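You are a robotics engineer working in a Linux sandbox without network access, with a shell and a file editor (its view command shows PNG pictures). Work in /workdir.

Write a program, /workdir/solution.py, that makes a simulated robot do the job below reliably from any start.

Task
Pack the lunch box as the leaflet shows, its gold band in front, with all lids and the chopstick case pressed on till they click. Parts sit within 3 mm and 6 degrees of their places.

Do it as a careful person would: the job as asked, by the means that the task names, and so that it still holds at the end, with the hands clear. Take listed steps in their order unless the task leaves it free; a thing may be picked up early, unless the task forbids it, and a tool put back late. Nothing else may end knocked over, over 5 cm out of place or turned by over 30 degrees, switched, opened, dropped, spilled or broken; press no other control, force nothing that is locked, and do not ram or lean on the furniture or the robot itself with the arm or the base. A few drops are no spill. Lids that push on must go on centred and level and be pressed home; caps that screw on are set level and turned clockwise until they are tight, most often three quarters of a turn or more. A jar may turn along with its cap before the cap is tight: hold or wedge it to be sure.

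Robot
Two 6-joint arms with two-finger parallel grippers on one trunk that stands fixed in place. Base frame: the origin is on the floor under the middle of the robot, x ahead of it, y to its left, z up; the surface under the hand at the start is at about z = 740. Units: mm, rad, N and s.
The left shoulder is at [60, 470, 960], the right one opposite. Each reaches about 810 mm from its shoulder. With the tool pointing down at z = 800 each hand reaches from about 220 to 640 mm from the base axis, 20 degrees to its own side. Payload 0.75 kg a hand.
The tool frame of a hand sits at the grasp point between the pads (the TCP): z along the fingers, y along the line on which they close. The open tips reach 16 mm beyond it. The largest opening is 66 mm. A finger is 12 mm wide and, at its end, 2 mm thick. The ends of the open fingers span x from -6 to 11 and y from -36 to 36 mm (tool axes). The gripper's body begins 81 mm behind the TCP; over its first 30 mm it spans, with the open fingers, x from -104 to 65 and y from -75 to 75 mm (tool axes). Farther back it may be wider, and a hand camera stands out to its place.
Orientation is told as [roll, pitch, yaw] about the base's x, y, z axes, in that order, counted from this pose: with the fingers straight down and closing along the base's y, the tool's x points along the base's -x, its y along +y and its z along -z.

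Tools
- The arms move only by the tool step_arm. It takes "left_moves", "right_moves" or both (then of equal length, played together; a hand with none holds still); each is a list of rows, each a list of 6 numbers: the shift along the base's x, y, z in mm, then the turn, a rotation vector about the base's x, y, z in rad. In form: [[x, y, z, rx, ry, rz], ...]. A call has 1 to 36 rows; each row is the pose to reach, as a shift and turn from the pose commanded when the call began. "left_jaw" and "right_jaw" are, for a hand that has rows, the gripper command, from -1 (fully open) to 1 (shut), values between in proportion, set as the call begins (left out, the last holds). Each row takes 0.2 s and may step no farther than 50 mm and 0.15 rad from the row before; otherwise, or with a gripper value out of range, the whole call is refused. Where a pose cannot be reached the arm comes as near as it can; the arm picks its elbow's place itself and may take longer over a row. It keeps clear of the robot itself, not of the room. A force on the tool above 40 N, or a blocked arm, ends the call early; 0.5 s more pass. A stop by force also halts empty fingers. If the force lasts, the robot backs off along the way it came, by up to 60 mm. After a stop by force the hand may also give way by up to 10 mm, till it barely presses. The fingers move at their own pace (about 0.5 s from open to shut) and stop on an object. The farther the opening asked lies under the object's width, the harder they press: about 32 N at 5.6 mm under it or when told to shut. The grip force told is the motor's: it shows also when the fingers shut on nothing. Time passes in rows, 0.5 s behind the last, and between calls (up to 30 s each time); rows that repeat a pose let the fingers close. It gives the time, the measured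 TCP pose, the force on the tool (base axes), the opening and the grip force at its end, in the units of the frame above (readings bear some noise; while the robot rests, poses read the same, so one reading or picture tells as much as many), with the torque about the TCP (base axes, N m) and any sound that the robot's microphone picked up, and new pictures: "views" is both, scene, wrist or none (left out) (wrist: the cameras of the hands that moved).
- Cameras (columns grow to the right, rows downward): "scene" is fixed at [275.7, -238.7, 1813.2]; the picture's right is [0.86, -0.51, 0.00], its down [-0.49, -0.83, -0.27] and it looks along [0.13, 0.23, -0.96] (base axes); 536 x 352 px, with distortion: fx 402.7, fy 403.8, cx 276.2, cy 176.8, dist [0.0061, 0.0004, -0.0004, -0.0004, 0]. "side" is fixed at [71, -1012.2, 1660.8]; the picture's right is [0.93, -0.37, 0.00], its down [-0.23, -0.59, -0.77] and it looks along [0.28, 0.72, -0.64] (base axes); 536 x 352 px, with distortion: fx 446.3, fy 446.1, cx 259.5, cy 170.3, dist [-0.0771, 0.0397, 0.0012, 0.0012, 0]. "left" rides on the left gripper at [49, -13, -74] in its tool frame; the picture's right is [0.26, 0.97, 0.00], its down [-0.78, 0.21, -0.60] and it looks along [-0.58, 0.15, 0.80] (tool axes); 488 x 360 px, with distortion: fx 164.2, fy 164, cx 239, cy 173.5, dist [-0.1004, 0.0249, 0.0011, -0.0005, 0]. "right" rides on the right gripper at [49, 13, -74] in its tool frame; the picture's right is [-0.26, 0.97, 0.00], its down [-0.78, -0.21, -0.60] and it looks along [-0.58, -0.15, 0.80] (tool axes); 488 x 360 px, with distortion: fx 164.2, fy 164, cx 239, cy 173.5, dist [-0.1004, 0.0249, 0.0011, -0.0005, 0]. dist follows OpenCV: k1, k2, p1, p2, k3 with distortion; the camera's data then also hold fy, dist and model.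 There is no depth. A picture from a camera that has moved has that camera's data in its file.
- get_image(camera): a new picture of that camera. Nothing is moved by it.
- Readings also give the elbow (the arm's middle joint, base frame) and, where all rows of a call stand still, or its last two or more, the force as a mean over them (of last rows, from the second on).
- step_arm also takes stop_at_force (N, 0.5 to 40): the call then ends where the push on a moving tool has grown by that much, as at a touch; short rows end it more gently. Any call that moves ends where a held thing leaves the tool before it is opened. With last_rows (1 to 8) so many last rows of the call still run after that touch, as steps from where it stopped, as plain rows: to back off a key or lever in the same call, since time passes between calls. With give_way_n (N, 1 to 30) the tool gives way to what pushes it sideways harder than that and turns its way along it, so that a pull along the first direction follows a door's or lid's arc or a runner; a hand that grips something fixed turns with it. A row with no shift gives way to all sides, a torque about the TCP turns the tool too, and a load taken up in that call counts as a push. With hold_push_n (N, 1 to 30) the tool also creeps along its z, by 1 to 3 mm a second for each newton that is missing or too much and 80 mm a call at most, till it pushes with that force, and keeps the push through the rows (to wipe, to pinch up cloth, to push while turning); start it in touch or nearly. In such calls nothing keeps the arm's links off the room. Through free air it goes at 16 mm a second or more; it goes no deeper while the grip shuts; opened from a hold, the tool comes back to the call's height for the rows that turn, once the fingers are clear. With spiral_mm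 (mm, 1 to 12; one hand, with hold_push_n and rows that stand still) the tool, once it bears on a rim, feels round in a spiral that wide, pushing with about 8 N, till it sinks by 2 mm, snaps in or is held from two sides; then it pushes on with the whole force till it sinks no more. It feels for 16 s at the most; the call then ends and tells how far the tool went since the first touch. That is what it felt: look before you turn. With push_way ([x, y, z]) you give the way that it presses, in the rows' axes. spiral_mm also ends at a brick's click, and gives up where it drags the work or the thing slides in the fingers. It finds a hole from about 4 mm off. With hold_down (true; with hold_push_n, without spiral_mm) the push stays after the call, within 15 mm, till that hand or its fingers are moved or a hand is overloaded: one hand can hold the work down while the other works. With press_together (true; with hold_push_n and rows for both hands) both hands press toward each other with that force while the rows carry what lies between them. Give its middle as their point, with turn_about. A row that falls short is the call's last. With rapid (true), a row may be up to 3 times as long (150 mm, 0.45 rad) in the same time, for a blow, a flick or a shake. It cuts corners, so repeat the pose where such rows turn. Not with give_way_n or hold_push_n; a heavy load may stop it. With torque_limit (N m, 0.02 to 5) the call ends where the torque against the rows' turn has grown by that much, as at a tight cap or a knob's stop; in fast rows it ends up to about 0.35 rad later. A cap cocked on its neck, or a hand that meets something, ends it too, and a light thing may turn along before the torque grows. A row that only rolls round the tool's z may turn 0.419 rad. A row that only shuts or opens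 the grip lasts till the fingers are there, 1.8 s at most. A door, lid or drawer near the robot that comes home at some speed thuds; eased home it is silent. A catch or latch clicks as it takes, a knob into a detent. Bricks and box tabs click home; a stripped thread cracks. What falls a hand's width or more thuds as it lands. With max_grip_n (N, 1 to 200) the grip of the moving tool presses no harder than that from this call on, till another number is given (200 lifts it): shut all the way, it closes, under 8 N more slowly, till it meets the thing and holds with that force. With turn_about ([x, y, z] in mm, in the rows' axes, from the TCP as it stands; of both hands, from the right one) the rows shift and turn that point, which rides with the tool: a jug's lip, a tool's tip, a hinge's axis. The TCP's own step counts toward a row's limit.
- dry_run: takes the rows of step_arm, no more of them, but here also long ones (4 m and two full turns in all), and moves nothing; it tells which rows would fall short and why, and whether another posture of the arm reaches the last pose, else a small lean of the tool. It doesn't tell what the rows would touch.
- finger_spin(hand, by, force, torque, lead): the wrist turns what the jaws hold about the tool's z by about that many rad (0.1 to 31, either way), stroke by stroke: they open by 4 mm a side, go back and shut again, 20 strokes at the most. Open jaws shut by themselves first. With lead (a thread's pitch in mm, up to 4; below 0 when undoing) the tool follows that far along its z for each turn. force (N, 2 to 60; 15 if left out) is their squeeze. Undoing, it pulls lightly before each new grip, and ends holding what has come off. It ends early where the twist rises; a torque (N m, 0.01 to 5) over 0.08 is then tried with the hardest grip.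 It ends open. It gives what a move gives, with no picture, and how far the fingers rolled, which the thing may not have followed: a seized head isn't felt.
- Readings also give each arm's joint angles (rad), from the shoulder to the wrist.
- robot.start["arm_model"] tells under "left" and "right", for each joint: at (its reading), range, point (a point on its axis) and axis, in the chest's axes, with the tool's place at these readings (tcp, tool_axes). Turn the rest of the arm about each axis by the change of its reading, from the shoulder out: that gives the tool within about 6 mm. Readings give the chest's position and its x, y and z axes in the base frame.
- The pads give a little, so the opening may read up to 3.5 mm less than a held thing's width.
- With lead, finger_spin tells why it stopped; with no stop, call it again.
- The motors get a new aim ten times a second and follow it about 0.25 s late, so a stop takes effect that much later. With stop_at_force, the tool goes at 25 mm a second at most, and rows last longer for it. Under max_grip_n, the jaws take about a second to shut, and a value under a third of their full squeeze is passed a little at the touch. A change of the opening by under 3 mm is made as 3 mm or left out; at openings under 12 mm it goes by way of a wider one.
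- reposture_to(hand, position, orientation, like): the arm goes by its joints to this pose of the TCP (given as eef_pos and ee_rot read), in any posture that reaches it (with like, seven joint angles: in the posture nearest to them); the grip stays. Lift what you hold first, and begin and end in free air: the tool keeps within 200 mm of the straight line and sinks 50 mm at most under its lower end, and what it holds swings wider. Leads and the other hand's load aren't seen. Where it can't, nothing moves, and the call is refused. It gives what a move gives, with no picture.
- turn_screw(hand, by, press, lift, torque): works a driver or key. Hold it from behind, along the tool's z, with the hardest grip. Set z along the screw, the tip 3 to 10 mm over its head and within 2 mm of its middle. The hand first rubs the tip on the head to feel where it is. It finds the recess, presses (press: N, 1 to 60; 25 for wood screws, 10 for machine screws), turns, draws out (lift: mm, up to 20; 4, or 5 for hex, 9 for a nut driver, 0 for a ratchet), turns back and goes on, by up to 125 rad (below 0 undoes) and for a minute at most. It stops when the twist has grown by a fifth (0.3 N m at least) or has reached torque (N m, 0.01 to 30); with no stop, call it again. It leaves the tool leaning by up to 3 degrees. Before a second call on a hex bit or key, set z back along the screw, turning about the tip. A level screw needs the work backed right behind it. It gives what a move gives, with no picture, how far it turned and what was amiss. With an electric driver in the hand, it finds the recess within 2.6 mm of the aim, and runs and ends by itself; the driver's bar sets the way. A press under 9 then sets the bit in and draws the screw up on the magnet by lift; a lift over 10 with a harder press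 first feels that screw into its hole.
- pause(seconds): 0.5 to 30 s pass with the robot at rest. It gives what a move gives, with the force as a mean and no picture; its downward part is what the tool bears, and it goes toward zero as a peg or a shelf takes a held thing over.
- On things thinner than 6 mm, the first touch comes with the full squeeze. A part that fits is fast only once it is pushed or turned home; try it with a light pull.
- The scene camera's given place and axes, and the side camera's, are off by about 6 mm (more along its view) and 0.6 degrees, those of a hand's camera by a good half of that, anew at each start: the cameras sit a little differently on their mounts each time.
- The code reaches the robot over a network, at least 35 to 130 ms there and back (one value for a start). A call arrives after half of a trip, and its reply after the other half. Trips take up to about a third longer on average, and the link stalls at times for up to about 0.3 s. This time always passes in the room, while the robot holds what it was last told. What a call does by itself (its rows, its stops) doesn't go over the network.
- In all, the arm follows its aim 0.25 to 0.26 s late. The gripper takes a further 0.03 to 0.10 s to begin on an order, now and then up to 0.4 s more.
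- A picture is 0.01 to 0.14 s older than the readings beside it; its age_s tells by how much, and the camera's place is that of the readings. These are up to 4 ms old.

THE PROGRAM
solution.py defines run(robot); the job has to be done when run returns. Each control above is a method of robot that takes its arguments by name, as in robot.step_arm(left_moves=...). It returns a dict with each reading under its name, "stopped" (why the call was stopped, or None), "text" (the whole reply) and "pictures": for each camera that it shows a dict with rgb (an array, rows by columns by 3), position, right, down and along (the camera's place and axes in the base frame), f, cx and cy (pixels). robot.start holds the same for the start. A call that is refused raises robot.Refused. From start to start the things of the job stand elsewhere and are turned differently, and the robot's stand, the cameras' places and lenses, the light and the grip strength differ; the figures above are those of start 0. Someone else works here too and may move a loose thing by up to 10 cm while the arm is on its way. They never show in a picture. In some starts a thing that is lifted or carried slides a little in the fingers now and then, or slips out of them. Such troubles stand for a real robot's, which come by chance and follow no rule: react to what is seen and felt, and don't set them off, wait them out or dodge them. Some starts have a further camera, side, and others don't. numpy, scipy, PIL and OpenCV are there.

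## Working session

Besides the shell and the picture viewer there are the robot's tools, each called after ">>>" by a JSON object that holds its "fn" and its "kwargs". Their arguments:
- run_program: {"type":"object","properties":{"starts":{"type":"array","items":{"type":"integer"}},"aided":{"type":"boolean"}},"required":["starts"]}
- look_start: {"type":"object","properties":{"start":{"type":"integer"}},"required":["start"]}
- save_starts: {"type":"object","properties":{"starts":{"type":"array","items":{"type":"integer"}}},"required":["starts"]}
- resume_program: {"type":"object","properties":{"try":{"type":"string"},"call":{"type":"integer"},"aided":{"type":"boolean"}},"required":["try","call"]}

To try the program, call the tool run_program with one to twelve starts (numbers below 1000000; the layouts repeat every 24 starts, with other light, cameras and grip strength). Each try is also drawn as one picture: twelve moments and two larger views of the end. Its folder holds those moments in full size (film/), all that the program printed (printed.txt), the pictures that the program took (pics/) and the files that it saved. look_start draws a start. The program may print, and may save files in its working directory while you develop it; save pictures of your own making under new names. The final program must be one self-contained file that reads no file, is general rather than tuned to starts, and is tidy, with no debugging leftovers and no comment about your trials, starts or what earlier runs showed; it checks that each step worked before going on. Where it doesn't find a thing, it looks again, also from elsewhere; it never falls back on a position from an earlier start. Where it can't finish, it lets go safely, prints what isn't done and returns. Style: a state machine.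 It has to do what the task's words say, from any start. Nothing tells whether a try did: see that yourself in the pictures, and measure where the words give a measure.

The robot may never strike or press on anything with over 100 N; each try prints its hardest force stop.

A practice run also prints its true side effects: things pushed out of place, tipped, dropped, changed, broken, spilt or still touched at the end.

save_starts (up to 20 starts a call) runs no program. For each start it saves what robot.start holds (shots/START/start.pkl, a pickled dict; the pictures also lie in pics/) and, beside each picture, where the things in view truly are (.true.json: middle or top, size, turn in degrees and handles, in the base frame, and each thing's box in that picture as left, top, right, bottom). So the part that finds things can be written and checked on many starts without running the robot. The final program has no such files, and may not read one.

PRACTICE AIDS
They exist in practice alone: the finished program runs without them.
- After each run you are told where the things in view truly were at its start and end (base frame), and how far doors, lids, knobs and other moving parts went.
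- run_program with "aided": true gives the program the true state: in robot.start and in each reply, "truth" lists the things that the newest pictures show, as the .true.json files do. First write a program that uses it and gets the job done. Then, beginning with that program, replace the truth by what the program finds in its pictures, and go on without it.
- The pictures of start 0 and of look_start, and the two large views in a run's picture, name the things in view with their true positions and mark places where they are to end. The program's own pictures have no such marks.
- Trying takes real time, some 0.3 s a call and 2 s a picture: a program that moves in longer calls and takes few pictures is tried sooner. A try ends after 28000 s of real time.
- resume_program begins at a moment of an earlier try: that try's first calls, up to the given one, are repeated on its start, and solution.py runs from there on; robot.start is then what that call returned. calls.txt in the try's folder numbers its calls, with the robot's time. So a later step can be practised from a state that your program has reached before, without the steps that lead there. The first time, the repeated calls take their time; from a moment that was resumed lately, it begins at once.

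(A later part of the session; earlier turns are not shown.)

```bash
cd /workdir; cat src/g_plan.py; sed -n 1,260p src/h_job.py
```

```text
# ---------------------------------------------------------------- planning

PAD = np.array([2.5, 0.0, 12.0])                    # where the pads meet a part, tool axes
LEANS = np.radians([0, 5, -5, 10, -10, 15, -15, 20, -20, 25, 30, 35])
ASKEW = 12.0                                        # the effort of holding a food otherwise than square
TRAY_SHIFT = 34.0                                   # how far the tray may be drawn aside
HOVER = 75.0                                        # the most that a hand rises straight above a grip


def finger_points():
    rows = [(2.5 + x * (5.5 + 0.33 * d), y * min(2 + 0.4 * d, 27), 16 - d)
            for d in np.r_[0:48:3, 48:90:10] for x in np.linspace(-1, 1, 3 + d // 7) for y in (0, 0.5, 1)]
    return np.array(rows)


FINGER = finger_points()
PALM = np.array([(x, y, -81.0) for x in np.linspace(-104, 65, 12) for y in np.linspace(-75, 75, 11)]
                + [(x, y, -62.0) for x in (35, 50, 65) for y in (-30, -15, 0, 15, 30)])


def hand_points(width):
    """Points on the fingers and on the gripper's body, tool axes."""
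    finger = FINGER + [0, width / 2, 0]
    return np.vstack([finger, finger * [1, -1, 1], PALM])


def pinching(point, yaw, lean):
    """The tool's pose with the pads at this point."""
    tool = hand_turn(yaw, lean)
    return np.array(point, float) - tool @ PAD, tool


def grips(kind):
    """(effort, the tool's pose in the part's frame) for each way to hold a part, the easiest first."""
    offsets = {LONG_DIVIDER: (20, 35, 50, 65, 80, 95), SHORT_DIVIDER: (20, 30, 40, 50, 60)}.get(kind, (0,))
    yaws = (0.0,) if kind in (CUP, CUP_LID) else (0.0, np.pi)
    found = [((lean / 0.2) ** 2 + (offset / 40) ** 2, pinching((side * offset, 0, kind.pinch[1]), yaw, lean))
             for offset in offsets for side in ((1, -1) if offset else (1,)) for yaw in yaws for lean in LEANS]
    if kind.edible:
        found += [(ASKEW + (lean / 0.2) ** 2, pinching((0, 0, kind.pinch[1]), yaw, lean))
                  for yaw in np.radians(np.arange(15, 360, 15)) for lean in (0.0, 0.25)]
    return sorted(found, key=lambda option: option[0])


def alike(kind, pose, tilted):
    """(effort, pose) for the poses in which a part may be taken to lie; tilted ones right themselves in the grip."""
    if kind in (CUP, CUP_LID):
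        return [(0.0, (pose[0], rot_z(yaw))) for yaw in np.radians(np.arange(0, 360, 15))]
    if not tilted:
        return [(0.0, compose(pose, flat_pose(0, 0, 0, yaw))) for yaw in ((0,) if kind.round else (0, np.pi))]
    pivot = kind.pinch[1] * UP
    return [((tilt / 0.05) ** 2, compose(pose, (pivot - turn([tilt, 0, 0]) @ pivot, turn([tilt, 0, 0]))))
            for tilt in np.radians([0, 4, -4, 8, -8, 12, -12, 16, -16, 20, -20])]


def strain(arm, pose):
    """How hard a pose is on the arm, coming from above."""
    margin = min(arm.margin(pose), arm.margin(raised(pose, HOVER)))
    return np.inf if margin < 1 else 20 / (margin + 4) + 0.2 * arm.joints(pose)[5] ** 2


def easiest(arm, grip, poses, solids, width, room):
    """The least effort, and its part pose, with which the hand has this grip on one of the poses.

    The fingers are to have some clearance at this opening, and should have room mm more.
    """
    best, points = (np.inf, None), apply(grip, hand_points(width))
    for effort, pose in sorted(((e + strain(arm, compose(p, grip)), p) for e, p in poses), key=lambda option: option[0]):
        if effort >= best[0]:
            break
        gap = clearance(apply(pose, points), solids)
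        effort += 4 * max(0.0, 1 - gap / room) ** 2
        if gap > -1.5 and effort < best[0]:
            best = effort, pose
    return best


@dataclass
class Transfer:
    """How one hand takes a part and where it puts it; grip is the tool's pose in the part's frame."""
    effort: float = np.inf
    arm: Arm = None
    grip: tuple = None
    start: tuple = None
    goal: tuple = None
    final: bool = False         # whether the goal is the part's place, and not a stop on the way
    base: Part = None           # the part from which the goal is reckoned, if not from the box


def plan_transfer(arms, kind, start, goal, solids):
    best = Transfer()
    starts, goals = alike(kind, start, True), alike(kind, goal, False)
    for (effort, grip), arm in itertools.product(grips(kind), arms):
        if effort >= best.effort:
            break
        putting, end = easiest(arm, grip, goals, solids, kind.pinch[0], 4.0)
        if effort + putting < best.effort:
            taking, begin = easiest(arm, grip, starts, solids, kind.pinch[0], 8.0)
            if effort + putting + taking < best.effort:
                best = Transfer(effort + putting + taking, arm, grip, begin, end)
    return best


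def parking(scene, part):
    """Free places to stand a small part for a while: on the box's lid or the tray, and in the box once that is divided."""
    spots = []
    if part.kind in (CUP, CUP_LID) and not scene.lid.packed:
        spots += [compose(scene.lid.pose, flat_pose(x, y, LID_TOP)) for x in (-86, -29, 29, 86) for y in (-56, 56)]
    if part.kind.edible:
        spots += [compose(scene.tray, flat_pose(x, y, 4.0)) for x in (-68, 0, 68) for y in (-40, 40)]
    if part.kind.round and scene.of(SHORT_DIVIDER)[0].packed:
        spots += [compose(scene.box, other.place) for other in scene.of(RICE, CUP) if other is not part]
    others = [other for other in scene.parts if other not in (part, scene.lid)]
    return [spot for spot in spots if distance(spot, part.pose) > 12
            and all(beyond(spot[0], other.pose, other.kind.size, other.kind.round) > 26 for other in others)]


def plan_route(scene, arms, part, goals):
    """The first transfer on the easiest way to one of the goals: straight there, or by way of a parking place.

    Gives the transfer, and whether it ends at a goal.
    """
    solids = scene.solids(without=[part, part.base] if part.clicked else [part])

    def onward(start):
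        return min((plan_transfer(arms, part.kind, start, goal, solids) for goal in goals), key=lambda t: t.effort)
    direct = onward(part.pose)
    best = direct.effort, direct, True
    for spot in parking(scene, part) if direct.effort > 16 else ():
        first = plan_transfer(arms, part.kind, part.pose, spot, solids)
        if first.effort + 8 < best[0]:
            best = min(best, (first.effort + 8 + onward(spot).effort, first, False), key=lambda option: option[0])
    return best[1:]


def box_room(scene, box):
    """How far the box in this pose keeps from the things that stay where they are."""
    edge = footprint(box, BOX)
    fixed = [(scene.tray, TRAY), (scene.holder, HOLDER)] + [(part.pose, part.kind.size) for part in scene.of(BOX_LID, CASE)]
    return min(min(beyond(edge, pose, size).min(), beyond(footprint(pose, size), box, BOX).min()) for pose, size in fixed)


def plan_station(scene, arms):
    """The effort and the pose in which the box, band in front, is easiest to pack.

    That is near the table's edge, and as near the tray as it can be; it is to do even if the box falls a little short.
    """
    options, home = [(np.inf, None)], scene.box
    for turned in np.radians([0, -6, -12, -18, -24]):
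        x = max(scene.edge + BOX[1] / 2 - 6, 298.0) + 25 * abs(turned)
        boxes = (flat_pose(x, y, TABLE, turned - np.pi / 2) for y in np.arange(30.0, -260.0, -3.0))
        box = next((box for box in boxes if box_room(scene, box) > 14
                    and arms[1].margin(compose(box, pinching((0, 0, 70), 0, 0))) > 20), None)
        if box is not None:
            scene.move_box((box[0] + [3, -5, 0], box[1]))
            walls = scene.solids(without=scene.parts)
            efforts = [plan_transfer(arms, part.kind, part.pose, scene.place_of(part), walls).effort
                       for part in scene.parts[:8]]
            say('station', box[0], np.degrees(turned), np.round(efforts, 1)) #dbg
            options.append((sum(efforts[:2]) + 0.3 * np.minimum(efforts[2:], 20).sum() + (turned / 0.15) ** 2, box))
            scene.move_box(home)
    return min(options, key=lambda option: option[0])


def tray_is_in_the_way(scene, arms):
    """Whether the box would be much easier to pack with the tray drawn aside."""
    effort = plan_station(scene, arms)[0]
    scene.slide_tray(TRAY_SHIFT)
    easier = plan_station(scene, arms)[0] + 15 < effort
    scene.slide_tray(-TRAY_SHIFT)
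    return easier


def between(a, b):
    """Poses from a to b, about 10 mm apart at the box's corners."""
    step = difference(b, a)
    count = int((length(step[:3]) + 140 * length(step[3:])) / 10) + 1
    return [nudged(a, step * (i + 1) / count) for i in range(count)]


def plan_slide(scene, station):
    """The poses through which the box slides to its station, straight or by way of a turning place."""
    def worth(path):
        back = footprint(scene.box, BOX)[:, 0].max() + 4
        room = min(min(box_room(scene, box), 14 + back - footprint(box, BOX)[:, 0].max()) for box in path[1::2] + path[-1:])
        return min(room, 12.0) - 0.05 * len(path)
    paths = [between(scene.box, station)]
    if worth(paths[0]) < 8:
        for dx, dy, share in itertools.product((0, 40, 80), (20, -15, -50), (0.0, 0.5)):
            middle = flat_pose(*station[0] + [dx, dy, 0], yaw_of(scene.box) + share * wrap(yaw_of(station) - yaw_of(scene.box)))
            paths.append(between(scene.box, middle) + between(middle, station))
            paths.append(between(scene.box, middle) + between(middle, (middle[0], station[1]))
                         + between((middle[0], station[1]), station))
    return max(paths, key=worth)


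def plan_drag(scene, arms, path):
    """The hand and its grip on a wall that take the box farthest along a path, and how many poses far."""
    best = (np.inf, None, None, 0)
    solids = scene.solids(walls=False)
    for side, offset, flip, lean, arm in itertools.product(range(4), (-55, -28, 28, 55), (0, np.pi), (0, 0.25, 0.5), arms):
        wall = flat_pose(0, 0, 0, side * np.pi / 2)
        grip = compose(wall, pinching((offset, (BOX[1 - side % 2] - WALL) / 2, BOX[2] - 14), flip, lean))
        tools = [compose(box, grip) for box in [scene.box] + path]
        if strain(arm, tools[0]) < np.inf:
            rolls = np.array([arm.joints(tool)[5] for tool in tools])
            count = len(list(itertools.takewhile(lambda tool: strain(arm, tool) < np.inf, tools[1:])))
            count = min([count] + list(np.flatnonzero(abs(np.diff(rolls)) > 1)))
            effort = 100 * (1 - count / len(path)) + (lean / 0.3) ** 2 + strain(arm, tools[0]) + strain(arm, tools[count])
            effort += np.mean([abs(np.cross(a[0] - b[0], b[1] @ grip[0])[2]) / 150 for a, b in zip(path[1:], path)] or [0])
            if count and effort < best[0] and all(clearance(apply(tool, hand_points(16)), solids) > 3 for tool in tools[:count + 1:3]):
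                best = effort, arm, grip, count
    return best[1:]
# ---------------------------------------------------------------- the job

SURVEY = {"left": ((300, 80), (330, 290), (560, 250)), "right": ((300, -130), (300, -380), (540, -330))}


def is_bare(view, spot):
    """Whether the view shows no part at this spot of the tray."""
    pixels = view.project(spot + lathe((5, 0), (12, 0)))
    return (sample(view.colours().max(0), pixels).min() > 0.25
            and all(sample(colour(view), pixels).mean() < 0.15 for colour in (is_yellow, is_kimchi, is_brown, is_green)))


def flaw_of(part, off, slack):
    """What is amiss with a part that has this pose in its place's frame, if anything.

    slack is how far a small part may be off: less than is allowed, since measuring has its errors too.
    """
    kind = part.kind
    if kind.snaps and not part.clicked:
        return "is not clicked home"
    shift = abs(off[0][1]) if kind.slots else length(off[0][:2])
    turned = 0.0 if kind in (CUP, CUP_LID) else abs(wrap(yaw_of(off), 2 * np.pi if kind.edible else np.pi))
    if shift > (slack if kind.round else 3.0) or turned > 0.05 + slack / 80:
        return f"is {shift:.1f} mm and {np.degrees(turned):.0f} degrees off its place"
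    return None


class Job:
    """The state machine: each state is a method that gives the next."""

    def __init__(self, robot):
        self.robot = robot
        self.arms = [Arm(robot, "left"), Arm(robot, "right")]
        self.arm = self.arms[0]                     # the one at work
        self.scene = self.station = None
        self.part = self.plan = None                # the part in work, and how it is moved
        self.lie = self.seat = None                 # that move's start and goal, in the frames that they go with
        self.box_ready = self.goal_checked = self.taken = False
        self.slides = self.stops = self.reviews = 0

    def run(self):
        state = self.survey
        state = getattr(self, 'resume', state) #dbg
        while state is not None:
            say('STATE', state.__name__, self.part.kind.name if self.part else '') #dbg
            remember(self, state) #dbg
            try:
                state = state()
            except Stopped:
                state = self.recover
            except (Failed, self.robot.Refused) as failure:
                print(f"Giving up: {failure}.")
                say('FAILED', failure) #dbg
                state = self.finish

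    @property
    def start(self):
        """The pose from which the part in work is taken, as that part was last seen."""
        return compose(self.part.pose, self.lie)

    @property
    def goal(self):
        """The pose in which it is put down, as the box or the part under it was last seen."""
        return compose(self.plan.base.pose if self.plan.base else self.scene.box, self.seat)

    @property
    def held_point(self):
        """The held part's origin, in the tool's axes."""
        return inverse(self.plan.grip)[0]

    def flaw(self, part, slack):
        return flaw_of(part, compose(inverse(self.scene.place_of(part)), part.pose), slack)

    # ---- moving

    def use(self, arm):
        """Get the other hand out of this one's way."""
        for other in self.arms:
            if other is not arm and distance(other.pose, rest_pose(other)) > 20:
                self.arm = other
                travel(other, rest_pose(other))
        self.arm = arm

    def above(self, tool, grip=None, room=10.0):
        """A tool pose raised till the hand, and the part that it has by this grip, clear all that stands about."""
        lowest = apply(tool, hand_points(OPEN))[:, 2].min()
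        if grip is not None:
            lowest = min(lowest, apply(compose(tool, inverse(grip)), block(self.part.kind.size))[:, 2].min())
            lowest -= self.part.place[0][2] * self.part.clicked
        return raised(tool, self.scene.top([self.part]) + room - lowest)

    def nearest_first(self, point):
        """The arms, with an empty hand before a full one and otherwise the nearer first."""
        return sorted(self.arms, key=lambda arm: (arm.shut, length(point - arm.shoulder)))

    def holding(self):
        """Whether the part that has been taken is still between the fingers."""
        return self.taken and 0.7 * self.part.kind.pinch[0] - 1.5 < self.plan.arm.width < self.part.kind.pinch[0] + 6

    def let_go(self, width):
        """Open the fingers to this width, and draw the hand straight up."""
        arm = self.arm
        tool, self.taken = arm.pose, False
        arm.grip(width, rows=4)
        arm.move(raised(tool, 22), pace=7)
        arm.move(self.above(tool, room=25.0), pace=20)
        arm.grip(OPEN)

    def drag(self, grip, path):
        """Pinch a wall from above, slide its owner through these poses and let go; tells whether there was a wall."""
        arm, tools = self.arm, [compose(pose, grip) for pose in path]
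        arm.settle(raised(tools[0], 30), within=2.0)
        arm.move(tools[0], pace=10)
        arm.grip(0, rows=5)
        held = arm.width > 0.7
        say('wall', arm.width) #dbg
        if held:
            arm.move(*tools[1:], pace=14)
            arm.move(nudged(tools[-1], np.clip(difference(tools[-1], arm.pose), -8, 8) * [1, 1, 0, 0, 0, 1]), pace=5)
        self.let_go(18)
        return held

    def touch(self, arm, spots, clear):
        """Correct the heights read by touching one of these spots that a look shows clear; tells whether one was."""
        self.use(arm)
        for spot in sorted(spots, key=lambda point: length(point - arm.shoulder)):
            toward = arm.shoulder - spot
            turns = [hand_turn(np.arctan2(toward[1], toward[0]), lean) for lean in np.arange(0, 0.45, 0.05)]
            pose = next((pose for pose in ((spot - tool @ TIP, tool) for tool in turns) if arm.margin(raised(pose, 70)) > 3), None)
            if pose is None:
                continue
            travel(arm, raised(pose, 62))
            if not clear(arm.look(), spot):
                say('not clear', spot) #dbg
                continue
            arm.grip(0)
            arm.settle(raised(pose, 50), within=2.0)
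            arm.move(raised(pose, 5), pace=7)
            arm.sink(11, 7.0, step=2.0)
            gap = apply(arm.pose, TIP + [[5, 0, 0], [-5, 0, 0]])[:, 2].min() - spot[2]
            say('level', arm.side, round(gap, 2), spot) #dbg
            if abs(gap) < 5:
                arm.level(spot, gap)
            arm.move(raised(pose, 70))
            arm.grip(OPEN)
            return True
        return False

    # ---- looking

    def look_over(self, arm, point, height=300.0, roll=0.0, back=30.0):
        self.use(arm)
        travel(arm, view_pose(arm, point, height, back, roll=roll))
        return arm.look()

    def look_close(self, arm, part):
        """A view from straight above a part, as near as the hand can safely come."""
        self.use(arm)
        travel(arm, self.above(view_pose(arm, part.pose[0], 160.0), room=14.0))
        return arm.look()

    def look_across(self, arm):
        """A view from over the box's middle, with its length across the picture."""
        box = self.scene.box
        toward = arm.shoulder - box[0]
        roll = wrap(yaw_of(box) + np.pi / 2 - np.arctan2(toward[1], toward[0]), np.pi)
        return self.look_over(arm, box[0], 260.0, roll, back=0.0)

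    def see_box(self, view, spread=4.0, least=0.65):
        """Follow the box in this view; tells whether it is seen about where it was."""
        fit = fit_box(view, self.scene.box, [spread, spread, 0.4, 0.002, 0.002, spread / 150])
        say('box', view.arm.side, difference(fit.pose, self.scene.box)[[0, 1, 2, 5]] * [1, 1, 1, 100], round(fit.support, 2), fit.count, round(np.linalg.eigvalsh(fit.information[:2, :2])[0], 1)) #dbg
        if fit.support < least or fit.count < 16 or distance(fit.pose, self.scene.box) > 2 * spread + 3:
            return False
        self.scene.move_box(flat_pose(*fit.pose[0][:2], TABLE, yaw_of(fit.pose)))
        return True

    def see_part(self, part, view, spread=4.0, least=0.6):
        """Follow a part in this view, by its skin or else its outline; tells whether it is seen about where it was."""
        fit = fit_part(part.kind, [view], part.pose, (spread, 0.5, 0.003, spread / 100),
                       neighbours=self.scene.twins(part, part.pose))
        say('part', part.kind.name, view.arm.side, difference(fit.pose, part.pose)[[0, 1, 2, 5]] * [1, 1, 1, 100], round(fit.support, 2), fit.count) #dbg
        least = 0.4 if part.kind.slots else least       # a divider's side mirrors what is beside it
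        clear = min(fit.count / 15, fit.support / least) >= max(1 - 0.3 * part.overlooked, 0.3)
        pose = fit_skins(part, view, part.pose) or (fit.pose if clear else None)
        if pose is not None:
            self.scene.put(part, upright(part.kind, pose, part.pose[0][2]))
        return pose is not None

    def see_start(self, view, spread, least=0.6):
        """Follow the part that is to be taken, and the box if it lies in that; tells whether the plan still suits."""
        before = self.part.pose
        if self.scene.is_in_box(self.part):
            self.see_box(view, spread)
        return self.see_part(self.part, view, spread, least) and swivel(self.part.pose, before) < 0.15

    def see_contents(self, parts, views):
        """Measure parts against the box, as the mean over the views that show both; gives those that any does."""
        scene, spots = self.scene, {}
        for view in views:
            for part in parts if self.see_box(view, 3.0) else ():
                if self.see_part(part, view, 3.0, least=0.5):
                    spots.setdefault(part, []).append(apply(inverse(scene.box), part.pose[0]))
        for part, seen in spots.items():
            say('spots', part.kind.name, *(s[:2] - (part.base or part).place[0][:2] for s in seen)) #dbg
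            scene.put(part, (apply(scene.box, np.mean(seen, 0)), part.pose[1]))
        return list(spots)

    def see_neighbours(self, view):
        """Make sure of the small parts round the one in work; tells whether they all still stand where they stood."""
        for other in self.scene.parts:
            before = other.pose
            if (other.kind.round and other is not self.part and not self.scene.is_in_box(other)
                    and distance(before, self.part.pose) < 160
                    and view.shows(view.project(apply(before, other.kind.corners))).mean() > 0.8
                    and not self.see_part(other, view, least=0.4)):
                self.find_part(other)
                if distance(other.pose, before) > 6:
                    return False
        return True

    def see_held(self, view):
        """Measure the grip on the part in work, and leave that part out of the view."""
        plan, part, kind = self.plan, self.part, self.part.kind
        expected = compose(view.tool, inverse(plan.grip))
        pose = fit_skins(part, view, expected, held=True)
        match = 'skin' #dbg
        if pose is None:
            twins = self.scene.twins(part, expected) if kind is CUP_LID else ()
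            fit = fit_held(kind, view, expected, apply(plan.grip, PAD), twins)
            pose = fit.pose if fit.support > 0.5 and fit.count >= 12 else expected
            match = round(fit.support, 2), fit.count #dbg
        say('held', difference(compose(inverse(expected), pose), flat_pose(0, 0, 0)) * [1, 1, 1, 100, 100, 100], match, view.width) #dbg
        plan.grip = compose(inverse(pose), view.tool)
        view.hide(apply(pose, block(CLIP if kind is BOX_LID else kind.size)), view.hidden)

    def see_goal(self, view, spread):
        """Follow what the held part is to go in or on; tells whether that is seen about where it was."""
        base = self.plan.base
        if base is self.scene.lid:
            return self.see_part(base, view, spread)
        if beyond(self.goal[0], self.scene.box, BOX) > 0:
            return True
        seen = self.see_box(view, spread, 0.3 if self.part.kind is BOX_LID else 0.65)
        return (base is not None and self.see_part(base, view, 1.5 if seen else spread)) or seen

    def find_box(self):
        """Look for the box from above, with one hand and then with the other; once it is shut, for its lid."""
        lid = self.scene.lid
        if lid.clicked:
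            if not self.see_part(lid, self.look_across(self.nearest_first(lid.pose[0])[0]), least=0.5):
                self.find_part(lid)
            return
        for arm, roll in itertools.product(self.nearest_first(self.scene.box[0]), (0.0, 0.8)):
            view = self.look_over(arm, self.scene.box[0], 330.0, roll * arm.sign)
            if self.see_box(view):
                return
            guess = search_box(view, self.scene.box[0][:2] - 300, self.scene.box[0][:2] + 300)
            if guess is not None:
                fit = fit_box(view, aligned(guess, self.scene.box), [15, 15, 1, 0.003, 0.003, 0.1], (16, 10, 6, 4, 2.5))
```

```bash
cd /workdir; sed -n 261,741p src/h_job.py
```

```text
                if fit.support > 0.65:
                    self.scene.move_box(flat_pose(*fit.pose[0][:2], TABLE, yaw_of(fit.pose)))
                    return
        raise Failed("the lunch box is not found again")

    def find_part(self, part):
        """Look for a part round where it was, then all over the table."""
        views = []
        near = [(self.nearest_first(part.pose[0])[0], part.pose[0], 150.0)]
        far = [(arm, np.r_[spot, TABLE], 600.0) for arm in self.arms for spot in SURVEY[arm.side]]
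        for (arm, spot, span), roll in itertools.product(near + far, (0.0, 1.2, -1.2)):
            views = views[-8:] + [self.look_over(arm, spot, 260.0, roll)]
            low, high = np.maximum(part.pose[0][:2] - span, WORK_LOW), np.minimum(part.pose[0][:2] + span, WORK_HIGH)
            pose = self.scene.locate(part, views, low, high)
            if pose is not None:
                part.overlooked += distance(pose, part.pose) < 7
                self.scene.put(part, (pose[0], part.pose[1]) if part.kind.round else aligned(pose, part.pose))
                return
        raise Failed(f"the {part.kind.name} is not found again")

    # ---- states: getting ready

    def survey(self):
        """Calibrate the arms, and find all the parts."""
        for self.arm in self.arms:
            self.arm.restart()
            travel(self.arm, rest_pose(self.arm))
        box, views = calibrate_arms(self.arms)
        extra['cal'] = [(a.offset, a.mount, a.base) for a in self.arms]; extra['box'] = box #dbg
        scene = None
        for height, roll, back in ((340.0, 0.0, 30.0), (280.0, 1.0, 110.0), (240.0, -1.0, -30.0)):
            views += [self.look_over(arm, np.r_[spot, TABLE], height, roll, back)
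                      for arm in self.arms for spot in SURVEY[arm.side]]
            scene = scene or Scene(box, views)
            if scene.find_all(views):
                self.scene = scene
                return self.level_tray
        raise Failed("not all parts are found")

    def level_tray(self):
        tray = self.scene.tray
        self.touch(self.nearest_first(tray[0])[0], apply(tray, [[-34, 0, 4], [34, 0, 4]]), is_bare)
        return self.shift_tray if tray_is_in_the_way(self.scene, self.arms) else self.choose_station

    def shift_tray(self):
        """Draw the tray a little aside by its rim, and find its foods again."""
        scene = self.scene
        arm = self.nearest_first(scene.tray[0])[0]
        grip = min((pinching((1.5 - TRAY[0] / 2, 0, 10), yaw, 0) for yaw in (np.pi / 2, -np.pi / 2)),
                   key=lambda grip: strain(arm, compose(scene.tray, grip)))
        self.use(arm)
        arm.grip(24)
        travel(arm, raised(compose(scene.tray, grip), 45))
        if self.drag(grip, [scene.tray, compose(scene.tray, flat_pose(-TRAY_SHIFT, 0, 0))]):
            scene.slide_tray(TRAY_SHIFT)
        view = self.look_over(arm, scene.tray[0], 280.0)
        for part in scene.of(CROQUETTE, CHICKEN, RICE):
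            if not self.see_part(part, view):
                self.find_part(part)
        scene.place_supports()
        return self.choose_station

    def choose_station(self):
        self.station = plan_station(self.scene, self.arms)[1]
        if self.station is None:
            raise Failed("there is no room for the box within reach of both hands")
        return self.clear_way

    def clear_way(self):
        """Park the cups and their lids that stand where the box has to go."""
        path = plan_slide(self.scene, self.station)
        self.part = next((part for part in self.scene.of(CUP, CUP_LID) if part.pose[0][2] < TABLE + 2
                          and min(beyond(part.pose[0], box, BOX) for box in path) < 48), None)
        return self.approach if self.part else self.fetch_box

    def fetch_box(self):
        """Slide the box toward its station, held by a wall."""
        scene = self.scene
        self.slides += 1
        path = plan_slide(scene, self.station)
        arm, grip, count = plan_drag(scene, self.arms, path)
        if self.slides > 8 or arm is None:
            raise Failed("the box cannot be brought within reach")
        self.use(arm)
        arm.grip(30)
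        before = scene.box
        travel(arm, raised(compose(scene.box, grip), 45))
        if not self.see_box(arm.look()):
            self.find_box()
        if distance(scene.box, before) > 8 or swivel(scene.box, before) > 0.06:
            arm.grip(OPEN)
            return self.clear_way
        self.use(arm)
        travel(arm, raised(compose(scene.box, grip), 45), height=0.0)
        if self.drag(grip, [scene.box] + path[:count]):
            scene.move_box(path[count - 1])
        self.find_box()
        say('station error', difference(scene.box, self.station)[[0, 1, 5]] * [1, 1, 57]) #dbg
        there = distance(scene.box, self.station) < 4 + 2 * self.slides and swivel(scene.box, self.station) < 0.07
        return self.level_box if there else self.clear_way

    def level_box(self):
        """Touch the floor of the empty box with each hand."""
        scene = self.scene
        for arm in () if scene.parts[0].packed else sorted(self.arms, key=lambda arm: arm is not self.arm):
            spots = apply(scene.box, [[x, y, WALL] for x in (-55, 55) for y in (-30, 30)])
            if not self.touch(arm, spots, lambda view, spot: self.see_box(view)):
                self.find_box()
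                if distance(scene.box, self.station) > 20:
                    return self.clear_way
        self.box_ready = True
        return self.next_step

    # ---- states: one part after the other

    def next_step(self):
        if not self.box_ready:
            return self.clear_way if self.station else self.choose_station
        last, self.part = self.part, next((part for part in self.scene.parts if not part.packed), None)
        if self.part is self.scene.lid and last is not self.part and self.reviews < 3:
            return self.review
        return self.approach if self.part else self.finish

    def review(self):
        """Look into the box once more before it is shut; what no longer sits in its place is packed anew."""
        self.reviews += 1
        self.find_box()
        parts = [part for part in self.scene.parts[:-2] if part.kind is not CUP and part.flaw is None]
        seen = self.see_contents(parts, [self.look_across(arm) for arm in self.nearest_first(self.scene.box[0])])
        for part in parts:
            part.packed = part in seen and self.flaw(part, 2.0 + 0.15 * self.reviews) is None
            say('REVIEW', part.kind.name, compose(inverse(self.scene.place_of(part)), part.pose)[0], part.packed) #dbg
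        return self.next_step

    def choose_transfer(self):
        """Plan the next move of the part in work; tells whether there is one."""
        part, scene = self.part, self.scene
        plan, direct = plan_route(scene, self.arms, part, [scene.place_of(part)] if self.box_ready else parking(scene, part))
        self.plan, self.goal_checked = plan, False
        if plan.arm is None:
            return False
        plan.final = direct and self.box_ready
        if plan.final and self.is_all_but_there():
            plan.base = part
        elif plan.final:
            plan.base = None if part.clicked else part.base
        elif beyond(plan.goal[0], scene.lid.pose, BOX_LID.size) < 0:
            plan.base = scene.lid
        self.lie = compose(inverse(part.pose), plan.start)
        self.seat = compose(inverse(plan.base.pose if plan.base else scene.box), plan.goal)
        say('  short', plan.base is part, distance(plan.start, plan.goal), swivel(plan.start, plan.goal)) #dbg
        say('plan', plan.arm.side, round(plan.effort, 1), apply(plan.grip, PAD), np.round(np.degrees(np.arccos(-plan.grip[1][2, 2]))), plan.final) #dbg
        return True

    def is_all_but_there(self):
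        """Whether the part in work needs no more than a small shift, which is then reckoned from the part itself."""
        part, plan = self.part, self.plan
        square = (part.kind.edible or part.kind is CASE) and swivel(plan.start, plan.goal) < 0.15
        return (square or part.kind is CUP or part.clicked) and distance(plan.start, plan.goal) < 9 and plan.start[1][2, 2] > 0.999

    def approach(self):
        """Plan how to take the part, look over it and its neighbours, and measure it from above that grip."""
        part = self.part
        part.tries += 1
        if part.tries > 12:
            raise Failed(f"the {part.kind.name} does not get to its place")
        if not self.choose_transfer():
            if not self.box_ready or distance(self.scene.box, self.station) < 15:
                raise Failed(f"no hand can bring the {part.kind.name} to its place")
            self.box_ready, self.slides = False, 0
            return self.clear_way
        arm = self.plan.arm
        if not self.scene.is_in_box(part):
            view = self.look_over(arm, part.pose[0], 230.0, back=30.0 + 50.0 * (part.overlooked % 3))
            if not self.see_start(view, 4.0):
                return self.search_part
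            if part.kind.round and not self.see_neighbours(view):
                return self.approach
        if part.kind.edible and not part.skins:
            view = self.look_close(arm, part)
            if not self.see_start(view, 2.0):
                return self.search_part
            part.skins = skin_of(part.kind, view, part.pose),
        self.use(arm)
        travel(arm, self.above(compose(self.start, self.plan.grip), room=20.0))
        return self.take if self.see_start(arm.look(), 3.0 if part.kind.round else 1.5, least=0.45) else self.search_part

    def search_part(self):
        """Look for the part in work, and first for the box if it was last seen in or on that."""
        if beyond(self.part.pose[0], self.scene.box, BOX) < 0:
            self.find_box()
        self.find_part(self.part)
        return self.next_step

    def take(self):
        """Measure the part once more from just above it, grip it and lift it."""
        part, plan, arm = self.part, self.plan, self.arm
        kind, tool = part.kind, compose(self.start, plan.grip)
        solids = self.scene.solids([part, part.base] if part.clicked else [part])
        openings = [min(kind.pinch[0] + more, OPEN) for more in (20, 14, 9, 6)]
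        opening = next((w for w in openings if clearance(apply(tool, hand_points(w)), solids) > 3), kind.pinch[0] + 4)
        rise = next(h for h in np.arange(kind.size[2] - kind.pinch[1] + 16, 200, 3)
                    if clearance(apply(raised(tool, h), hand_points(OPEN)), solids) > 3)
        arm.move(raised(tool, rise), pace=20)
        view = arm.look()
        if not self.see_start(view, 1.5, least=0.45):
            return self.search_part
        if kind.edible:
            part.skins = part.skins[0], skin_of(kind, view, part.pose)
        tool = compose(self.start, plan.grip)
        arm.grip(opening)
        arm.settle(raised(tool, rise), within=1.2)
        arm.move(raised(tool, 0.7), pace=8)
        arm.nudge(tool, PAD, within=1.0, tries=2)
        arm.grip(0, kind.squeeze, rows=9)
        self.taken = True
        say('gripped', arm.width, arm.reply[arm.side + '_grip_force'], difference(arm.pose, tool) * [1, 1, 1, 100, 100, 100]) #dbg
        if not self.holding():
            self.let_go(opening)
            return self.search_part
        astray = apply(inverse(self.start), apply(arm.pose, PAD)) - apply(plan.grip, PAD)
        closing = plan.grip[1][:, 1]
        plan.grip = plan.grip[0] + astray - (astray @ closing) * closing, plan.grip[1]
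        arm.clicked = False
        if plan.base is part:
            return self.shift
        arm.move(raised(tool, 20), pace=7)
        arm.move(self.above(tool, plan.grip), pace=20)
        return self.carry

    def shift(self):
        """Get ready for a small shift.  A food is lifted just clear, and seen for how it has turned in the grip."""
        plan, arm = self.plan, self.arm
        if self.part.kind.edible:
            grip = plan.grip
            arm.move(raised(arm.pose_at(arm.aim), 6), pace=3)
            self.see_held(arm.look())
            plan.grip = compose(flat_pose(0, 0, 0, yaw_of(compose(plan.grip, inverse(grip)))), grip)
        return self.set_on if self.part.kind is CASE else self.ease_in

    def vantage(self):
        """Where the hand first looks at its goal from: over it, or aside so that the held part does not hide its base."""
        plan = self.plan
        hover = self.above(compose(self.goal, plan.grip), plan.grip, 45.0)
        spots = [(np.r_[(plan.base.pose[0] - hover[1] @ [x, y, 0])[:2], hover[0][2] - lower], hover[1])
                 for lower, x, y in itertools.product((0, 20), (30, 70, 0), (-60, 60, -40 * plan.arm.sign)) if plan.base]
        return next((spot for spot in spots if plan.arm.margin(spot) > 5), hover)

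    def carry(self):
        """Bring the part over its goal, and measure both: first from afar, then from close by."""
        plan, arm = self.plan, self.plan.arm
        if plan.base is self.part:
            return self.put_back
        self.use(arm)
        hover = self.vantage()
        travel(arm, hover, hover[0][2], pace=25)
        for spread in (4.0, 1.2):
            view = arm.look()
            if not self.holding():
                return self.recover
            self.see_held(view)
            if not self.see_goal(view, spread) and not self.goal_checked:
                return self.search_goal
            self.goal_checked = True
            hover = self.above(compose(self.goal, plan.grip), plan.grip, 7.0)
            travel(arm, hover, arm.pose[0][2], pace=15)
            arm.settle(hover, self.held_point, tries=1 if spread > 2 else 4)
        say('over', difference(compose(arm.pose, inverse(plan.grip)), compose(hover, inverse(plan.grip))) * [1, 1, 1, 100, 100, 100]) #dbg
        if self.part.kind.slots:
            return self.slot_in
        return self.set_on if self.part.kind.snaps and plan.final and not self.part.clicked else self.set_down

    def search_goal(self):
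        """Look with the free hand whether what the held part is to go in or on has been moved."""
        scene = self.scene
        box, lid = scene.box, scene.lid.pose
        if self.plan.base is scene.lid:
            self.find_part(scene.lid)
            scene.put(scene.lid, lid if distance(scene.lid.pose, lid) < 5 else scene.lid.pose)
        else:
            self.find_box()
            scene.move_box(box if distance(scene.box, box) < 5 else scene.box)
        self.goal_checked = True
        return self.carry if strain(self.plan.arm, compose(self.goal, self.plan.grip)) < np.inf else self.put_back

    def put_back(self):
        """Stand the held part where it was taken from."""
        plan, arm = self.plan, self.plan.arm
        tool = compose(self.start, plan.grip)
        self.use(arm)
        travel(arm, self.above(tool, plan.grip))
        arm.settle(self.above(tool, plan.grip), self.held_point)
        arm.move(raised(tool, 12), pace=7)
        arm.sink(12, 5.0)
        self.let_go(self.part.kind.pinch[0] + 8)
        return self.next_step

    def try_again(self):
        """Lift a part that has met something on its way down."""
        self.part.tries += 1
        self.arm.move(self.above(self.arm.pose, self.plan.grip), pace=8)
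        if self.part.tries > 12:
            raise Failed(f"the {self.part.kind.name} does not go in")
        if self.part.tries % 3:
            return self.carry
        return self.put_back if self.part.kind.round else self.search_goal

    def ease_over(self, tries=6):
        """Bring the held part sideways right over its goal.  A cup or its lid keeps whatever yaw it has."""
        arm, goal = self.arm, self.goal
        if self.part.kind in (CUP, CUP_LID):
            goal = goal[0], compose(arm.pose, inverse(self.plan.grip))[1]
        arm.nudge(compose(goal, self.plan.grip), self.held_point, tries=tries)

    def short_of_goal(self):
        """How far the held part still is above its goal."""
        return apply(self.arm.pose, self.held_point)[2] - self.goal[0][2]

    def slot_in(self):
        """Dip one end of a divider into the box and lead it to the wall; then level it and rock it in between the ribs."""
        part, plan, arm, goal = self.part, self.plan, self.arm, self.goal
        size, grip = part.kind.size[0], plan.grip

        def held(end, rise, inset, height):
            corner, tilt = np.array([end * size / 2, 0, 0]), rot_y(end * rise / size)
            return compose(compose(goal, (corner - tilt @ corner + [-end * inset, 0, height], tilt)), grip)
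        nearer = np.sign(apply(inverse(goal), arm.shoulder)[0])
        end = max((nearer, -nearer), key=lambda end: min(arm.margin(held(end, 20, 4, 45)), 5))
        corner = apply(inverse(grip), [end * size / 2, 0, 0])
        arm.move(held(end, 20, 4, 58), pace=10)
        arm.settle(held(end, 20, 4, 58), corner, within=1.0)
        arm.move(held(end, 20, 4, 45), pace=5)
        arm.nudge(held(end, 20, -3.5, 45), corner, within=1.0, tries=3)
        arm.move(held(end, 0, -3.0, 47), pace=4)
        arm.nudge(held(end, 0, -2.0, 47), self.held_point, within=1.0, tries=3, lever=size / 2)
        arm.rock_down(self.short_of_goal() - 29, self.held_point, 3 * goal[1][:, 1])
        self.see_held(arm.look())
        if length(difference(plan.grip, grip)[3:]) > 0.05 or not self.holding():
            return self.recover
        if self.short_of_goal() < 36:
            arm.sink(self.short_of_goal() + 3, 8.0, step=4.0)
        say('down', difference(compose(arm.pose, inverse(plan.grip)), self.goal) * [1, 1, 1, 100, 100, 100], arm.push) #dbg
        if self.short_of_goal() > 6:
            return self.try_again
        part.pose = goal
        arm.move(arm.pose)
        self.let_go(14)
        return self.inspect

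    def set_down(self):
        self.arm.move(raised(compose(self.goal, self.plan.grip), 3.5 if self.plan.final else 1.2), pace=7)
        return self.ease_in

    def ease_in(self):
        """Ease the held part sideways into its place, and let go."""
        part, goal = self.part, self.goal
        if self.plan.final:
            self.ease_over()
        say('down', difference(compose(self.arm.pose, inverse(self.plan.grip)), goal) * [1, 1, 1, 100, 100, 100], self.arm.push) #dbg
        self.scene.put(part, flat_pose(*goal[0], yaw_of(compose(self.arm.pose, inverse(self.plan.grip)))))
        self.let_go(part.kind.pinch[0] + (4 if self.scene.is_in_box(part) else 12))
        return self.inspect

    def set_on(self):
        """Lower a lid or the case till it bears on its seat, and press it home where the grip is firm enough."""
        part, plan, arm = self.part, self.plan, self.arm
        arm.move(raised(compose(self.goal, plan.grip), 9 if part.kind is CUP_LID else 11), pace=7)
        self.ease_over()
        steady = self.held_point, self.goal[0]
        arm.sink(self.short_of_goal() + (part.kind is not CUP_LID), 5.0, steady=steady)
        say('down', difference(compose(arm.pose, inverse(plan.grip)), self.goal) * [1, 1, 1, 100, 100, 100], arm.push) #dbg
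        if self.short_of_goal() > (8 if part.kind is CASE else 5) and not arm.clicked:
            return self.try_again
        if part.kind is CUP_LID:
            part.base.pose = self.scene.place_of(part.base)
            self.ease_over(tries=3)
        elif not arm.clicked:
            arm.sink(self.short_of_goal() + 4, MOST_PUSH, steady=steady)
            say('pressed', difference(compose(arm.pose, inverse(plan.grip)), self.goal) * [1, 1, 1, 100, 100, 100], arm.push) #dbg
            arm.move(arm.pose)
        return self.release

    def release(self):
        part = self.part
        part.pose = raised(self.goal, part.kind.proud)
        self.let_go(part.kind.pinch[0] + 4)
        return self.inspect if self.note_click() and part.packed else self.press

    def note_click(self):
        """Tells whether the part in work has just clicked home.  The box's lid and the case are then there for good."""
        part = self.part
        if not self.arm.clicked or not part.kind.snaps or part.clicked:
            return False
        part.pose, part.clicked, part.packed = raised(part.pose, -part.kind.proud), True, not part.kind.round
        return True

    def press(self):
        """Press on the middle of a lid or the case with the shut fingers, till it clicks."""
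        part, arm = self.part, self.arm
        if not self.see_part(part, arm.look(), 2.0, least=0.45):
            return self.search_part
        tool = compose(self.goal, self.plan.grip)[1]
        top = apply(part.pose, (CASE_SEAT if part.kind is BOX_LID else part.kind.size[2]) * UP)
        tool = top - tool @ TIP, tool
        arm.grip(0, rows=4)
        arm.move(raised(tool, 22), pace=15)
        arm.settle(raised(tool, 22))
        arm.move(raised(tool, 6), pace=6)
        arm.nudge(tool, TIP, within=0.8)
        arm.clicked = False
        arm.sink(10, 5.0, steady=(TIP, top))
        say('contact', difference(arm.pose, tool)[:3], arm.push) #dbg
        if arm.pose[0][2] - tool[0][2] < 3 and not arm.clicked:
            arm.sink(part.kind.proud + 6, 18.0 if part.clicked else MOST_PUSH, steady=(TIP, top))
        say('pressed', difference(arm.pose, tool)[:3], arm.push) #dbg
        arm.move(raised(arm.pose, 12), pace=5)
        arm.move(self.above(tool, room=25.0))
        arm.grip(OPEN)
        self.note_click()
        return self.inspect

    def inspect(self):
        """Measure the part where it has been put; it counts as packed only if that is its place."""
        part, scene = self.part, self.scene
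        if part is scene.lid or not self.plan.final:
            seen = self.see_part(part, self.arm.look(), least=0.5)
        elif part.kind is CASE:
            view = self.look_across(self.arm)
            seen = self.see_part(scene.lid, view) and self.see_part(part, view)
        else:
            seen = self.see_contents([part], [self.arm.look(), self.look_across(self.arm)])
        if not seen and not part.packed:
            return self.search_part
        if self.plan.final:
            part.flaw = self.flaw(part, min(1.35 + 0.1 * part.tries, 2.4))
            say('PLACED', part.kind.name, compose(inverse(scene.place_of(part)), part.pose)[0], round(np.degrees(swivel(part.pose, scene.place_of(part))), 1), part.clicked, part.flaw) #dbg
            part.packed = part.flaw is None or part.tries >= 9 or part.packed
        return self.next_step

    # ---- states: when things go wrong, and the end

    def recover(self):
        """After a stop: go on with the part if it is still in the hand, else look for it."""
        part, arm = self.part, self.arm
        self.stops += 1
        if self.stops > 12 or self.scene is None:
            raise Failed("a hand keeps running into something")
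        if self.holding() and arm is self.plan.arm:
            return self.release if arm.clicked and part.kind.snaps else self.try_again
        if self.taken and arm is self.plan.arm:
            self.taken = False
            part.pose = flat_pose(*arm.pose[0][:2], TABLE, yaw_of(compose(arm.pose, inverse(self.plan.grip))))
        elif arm.shut and arm.width > 0.7:
            arm.grip(18, rows=4)
        if part and self.plan and arm is self.plan.arm:
            self.note_click()
        arm.move(raised(arm.pose, max(self.above(arm.pose, room=25.0)[0][2] - arm.pose[0][2], 10.0)), pace=12)
        arm.grip(OPEN)
        arm.restart()
        if self.holding():
            return self.carry
        self.find_box()
        return self.search_part if part else self.next_step

    def finish(self):
        """Put back what a hand still holds, draw the hands clear, and tell what is not done."""
        with contextlib.suppress(Stopped, self.robot.Refused):
            if self.holding():
                self.put_back()
        for arm in self.arms:
            with contextlib.suppress(Stopped, self.robot.Refused):
                if arm.shut:
                    arm.grip(arm.width + 12)
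                travel(arm, rest_pose(arm))
        for part in self.scene.parts if self.scene else leaflet():
            if part.flaw or not part.packed:
                print(f"Not done: the {part.kind.name} {part.flaw or 'is not packed'}.")


def run(robot):
    Job(robot).run()
```

```bash
cd /workdir/tmp; cat ed.py | head -30; cat dev_solution.py; cat rs.sh; cat ../harness.py; cat fl.py; ls falls | wc -l
```

```text
import os
os.chdir('/workdir/src')
def sub(f,*pairs):
    s=open(f).read()
    for a,b in pairs:
        assert s.count(a)==1,(f,a,s.count(a)); s=s.replace(a,b)
    open(f,'w').write(s)
def cut(f,a,b,new):
    s=open(f).read(); i=s.index(a); j=s.index(b,i) if b else len(s); open(f,'w').write(s[:i]+new+s[j:])
import sys; sys.path.insert(0,'/workdir')
import core, harness
run=harness.wrap(core.run)
#!/bin/sh
# rs.sh RUN CALL [python expr for f]
cat > /workdir/solution.py <<P
import sys; sys.path.insert(0,'/workdir')
import core, harness
run=harness.resumed('$1',$2${3:+,$3})
P
import pickle, traceback, numpy as np, builtins
np.set_printoptions(suppress=True,precision=1,linewidth=170)
class Proxy:
    def __init__(s,robot):
        s._r=robot; s.start=robot.start; s.Refused=robot.Refused; s.log=[('start',None,robot.start)]; s.f=open('dbg.txt','w'); s.extra={}; s.t=0; s.base=0
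    def __getattr__(s,n):
        f=getattr(s._r,n)
        def g(**k):
            r=f(**k); s.log.append((n,k,r)); s.t=r.get('time_s',s.t)
            if r.get('stopped'): s.say('STOPPED',r['stopped'])
            for key in r:
                if key not in s.start and not key.endswith('mean force') and 'allow a turn' not in key and key not in('stopped','text','pictures','taken','truth') and 'stopped in' not in key: s.say('KEY',key,r[key])
            for l in r.get('text','').split('\n'):
                if 'click' in l or 'thud' in l or 'slip' in l: s.say('TEXT',l)
            return r
        return g
    def say(s,*a): print(f'[{len(s.log)-1+s.base} {s.t:.0f}s]',*a,file=s.f,flush=True)
class Pk(pickle.Pickler):
    def persistent_id(s,o):
        import core
        if isinstance(o,Proxy): return ('robot',)
        if isinstance(o,core.Kind): return ('kind',o.name)
        if isinstance(o,dict) and 'text' in o and 'pictures' in o: return ('reply',{k:v for k,v in o.items() if k not in('pictures','truth')})
def dumps(o):
    import io; f=io.BytesIO(); Pk(f).dump(o); return f.getvalue()
def loads(b,robot=None):
    import io,core
    class U(pickle.Unpickler):
        def persistent_load(s,p):
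            if p[0]=='robot': return robot
            if p[0]=='reply': return p[1]
            return next(k for k in vars(core).values() if isinstance(k,core.Kind) and k.name==p[1])
    return U(io.BytesIO(b)).load()
def job_at(run,call,robot=None):
    S=pickle.load(open(f'/workdir/runs/{run}/extra.pkl','rb'))['states']; name,b=[(n,b) for c,n,b in S if c<=call][-1]
    job=loads(b,robot); job.resume=getattr(job,name); return job
def resumed(run,call,fn=None):
    def go(robot):
        import core
        job=job_at(run,call,robot); robot.base=call
        for a in job.arms: a.read(robot.start)
        try: (fn or core.Job.run)(job)
        except core.Failed as e: print('Not done',e)
    return wrap(go)
def wrap(fn):
    def run(robot):
        p=Proxy(robot); builtins.say=p.say; builtins.extra=p.extra
        builtins.remember=lambda job,state: p.extra.setdefault('states',[]).append((len(p.log)-1+p.base,state.__name__,(job.__dict__.pop('resume',0),dumps(job))[1]))
        try: fn(p)
        except Exception: traceback.print_exc(file=p.f); print(traceback.format_exc()[-900:])
        p.extra['base']=p.base; p.extra.pop('scene',None); pickle.dump(p.log,open('log.pkl','wb')); pickle.dump(p.extra,open('extra.pkl','wb')); p.f.close()
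    return run
def truths(robot,name,reply=None):
    return [t for t in (reply or robot.start)['truth'] if t['name']==name]
TRUE={'croquette':'small croquette','rice roll':'rice roll slice','box lid':'lunch box lid'}
def dropping(p=1.0,kinds=None,skip=True):
    "practice only: open the hand once for each part somewhere on its way, to try the recovery"
    import core as C
    rng=np.random.default_rng(); done=set(); old=C.Job.carry
    def carry(self):
        part,plan,arm=self.part,self.plan,self.plan.arm
        key=self.scene.parts.index(part)
        if key in done or plan.base is part or not plan.final or (kinds and part.kind.name not in kinds): return old(self)
        done.add(key)
        if rng.random()>p: return old(self)
        hover=self.vantage(); share=rng.random()
        path=arm.line(arm.pose,hover,25); n=int(share*len(path))
        if min(arm.margin(arm.pose_at(q)) for q in path)<0: return old(self)
        if n: arm.follow(path[:n])
        at=arm.pose[0]
        try:
            rows=[q+arm.lag(q,arm.way) for q in (path[n:]+path[-1:]*3)[:3]]
            arm.send(rows,**{arm.side+'_jaw':float(np.clip(1-(arm.width+6)/33,-1,1))})
        except C.Stopped: pass
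        arm.restart(); arm.grip(C.OPEN); self.robot.pause(seconds=2)
        T=self.robot.get_image(camera='scene')['truth']+self.robot.get_image(camera=arm.side)['truth']
        T=[t for t in T if t['name']==TRUE.get(part.kind.name,part.kind.name)]
        others=[o for o in self.scene.of(part.kind) if o is not part]
        T=[t for t in T if not any(C.length(o.pose[0][:2]-t['centre'][:2])<12 for o in others)]
        t=T[0] if T else None
        say('DROP',part.kind.name,round(share,2),at,'box',round(float(C.beyond(at,self.scene.box,C.BOX))),'->',t and (t['centre'],t['yaw'],t['tilt'],round(float(C.beyond(np.array(t['centre']),self.scene.box,C.BOX)))))
        self.stops=0
        if skip and (t is None or t['tilt']>8):
            self.taken=False; part.packed=True; part.flaw='skipped'; part.pose=C.flat_pose(*(t['centre'][:2] if t else (700,700)),744)
            if part.kind is C.CUP:
                l=next(o for o in self.scene.parts if o.base is part); l.packed=True; l.flaw='skipped'
            return self.next_step
        raise C.Stopped('dropped')
    C.Job.carry=carry
def truth_of(job,part,arm):
    import core as C
    T=job.robot.get_image(camera='scene')['truth']+job.robot.get_image(camera=arm.side)['truth']
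    T=[t for t in T if t['name']==TRUE.get(part.kind.name,part.kind.name)]
    others=[o for o in job.scene.of(part.kind) if o is not part]
    if others and len({tuple(t['centre']) for t in T})>1:
        d=lambda t: C.length(C.apply(others[0].pose,others[0].kind.size[2]/2*C.UP)-t['centre'])
        return max(T,key=d)
    T=[t for t in T if not any(C.length(o.pose[0][:2]-t['centre'][:2])<12 for o in others)]
    return T[0] if T else None
def let_fall(job,rng,low=0.1):
    "practice only: carry the held part some way toward its place and open the hand"
    import core as C
    part,plan,arm=job.part,job.plan,job.plan.arm
    place=C.compose(job.scene.box,(part.base or part).place) if part.kind is C.CUP_LID and plan.final else job.goal
    hover=job.above((place[0]+job.goal[1]@plan.grip[0],job.goal[1]@plan.grip[1]),plan.grip,35.0); share=rng.uniform(low,1)
    path=arm.line(arm.pose,hover,25); n=int(share*len(path))
    if n: arm.follow(path[:n])
    try:
        rows=[q+arm.lag(q,arm.way) for q in (path[n:]+path[-1:]*3)[:3]]
        arm.send(rows,**{arm.side+'_jaw':float(np.clip(1-(arm.width+6)/33,-1,1))})
    except C.Stopped: pass
    arm.restart(); arm.grip(C.OPEN); job.robot.pause(seconds=2)
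    return share
def collect(which):
    def f(job):
        import core as C
        rng=np.random.default_rng(); extra['falls']=[]
        for i in which:
            part=job.part=job.scene.parts[i]; state=job.approach
            try:
                for _ in range(8):
                    if state.__name__=='carry': break
                    if state.__name__=='next_step': state=job.approach
                    state=state()
                else: continue
                arm=job.plan.arm; share=let_fall(job,rng); job.taken=False; at=arm.pose[0]
                t=truth_of(job,part,arm); say('DROP',part.kind.name,round(share,2),t)
                if t is None: continue
                c=np.array(t['centre']); a=job.nearest_first(c)[0]; job.use(a); calls=[]
                for h,back,aside in ((260,30,0),(170,0,0),(170,110,0),(170,30,110),(170,-70,0),(170,30,-110)):
                    k=1.5 if max(part.kind.size)>100 else 1
                    pose=C.view_pose(a,c,h*k,back*k,aside*k); up=job.above(pose,room=30.0)
                    C.travel(a,max(pose,up,key=lambda p:p[0][2])); a.look(); calls.append(len(job.robot.log)-1+job.robot.base)
                extra['falls'].append(dict(i=i,truth=t,calls=calls,at=at,job=dumps(job)))
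                part.pose=C.flat_pose(*(c-part.kind.size[2]/2*C.UP),np.radians(t['yaw']))
            except (C.Failed,C.Stopped) as e:
                say('SKIP',part.kind.name,e); job.taken=False
                for a in job.arms: a.restart(); a.grip(C.OPEN)
    return f
from rep import *
def falls(run):
    L,X=log_of(run)
    for F in X['falls']:
        job=harness.loads(F['job']); yield F,job,[view_at(run,c,job) for c in F['calls']]
def crop(v,c,r=45,k=2,pts=()):
    im=draw(v,pts,k,mask=False); u=(v.project(np.array(c,float)[None])[0]*k).astype(int); R=r*k
    im=cv2.copyMakeBorder(im,R,R,R,R,cv2.BORDER_CONSTANT); u=np.clip(u,0,[488*k,360*k])
    return im[u[1]:u[1]+2*R,u[0]:u[0]+2*R].copy()
if __name__=='__main__':
    rows=[]; sel=[int(a) for a in sys.argv[2:]]
    for F,job,V in falls(sys.argv[1]):
        if sel and F['i'] not in sel: continue
        r=np.hstack([crop(v,F['truth']['centre'],40,2) for v in V]); cv2.putText(r,f"{F['i']} t{F['truth']['tilt']}",(2,14),0,.5,(255,255,0)); rows.append(r)
    save(np.vstack(rows),'a')
def cached(names=None):
    import glob
    for f in sorted(glob.glob('/workdir/tmp/falls/*.pkl')):
        for n,(F,P) in enumerate(pickle.load(open(f,'rb'))):
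            job=harness.loads(F['job']); part=job.scene.parts[F['i']]
            if names and not any(part.kind.name.startswith(x) for x in names) or F['truth']['centre'][2]<700: continue
            V=[]
            for r,pics in P:
                (h,p),=pics.items(); a=job.arms[h=='right']; a.read(r); V.append(C.View(p,a))
            F['id']=f[19:22]+'/'+f[28:-4]+'.'+str(n)
            yield F,job,part,V
9
```

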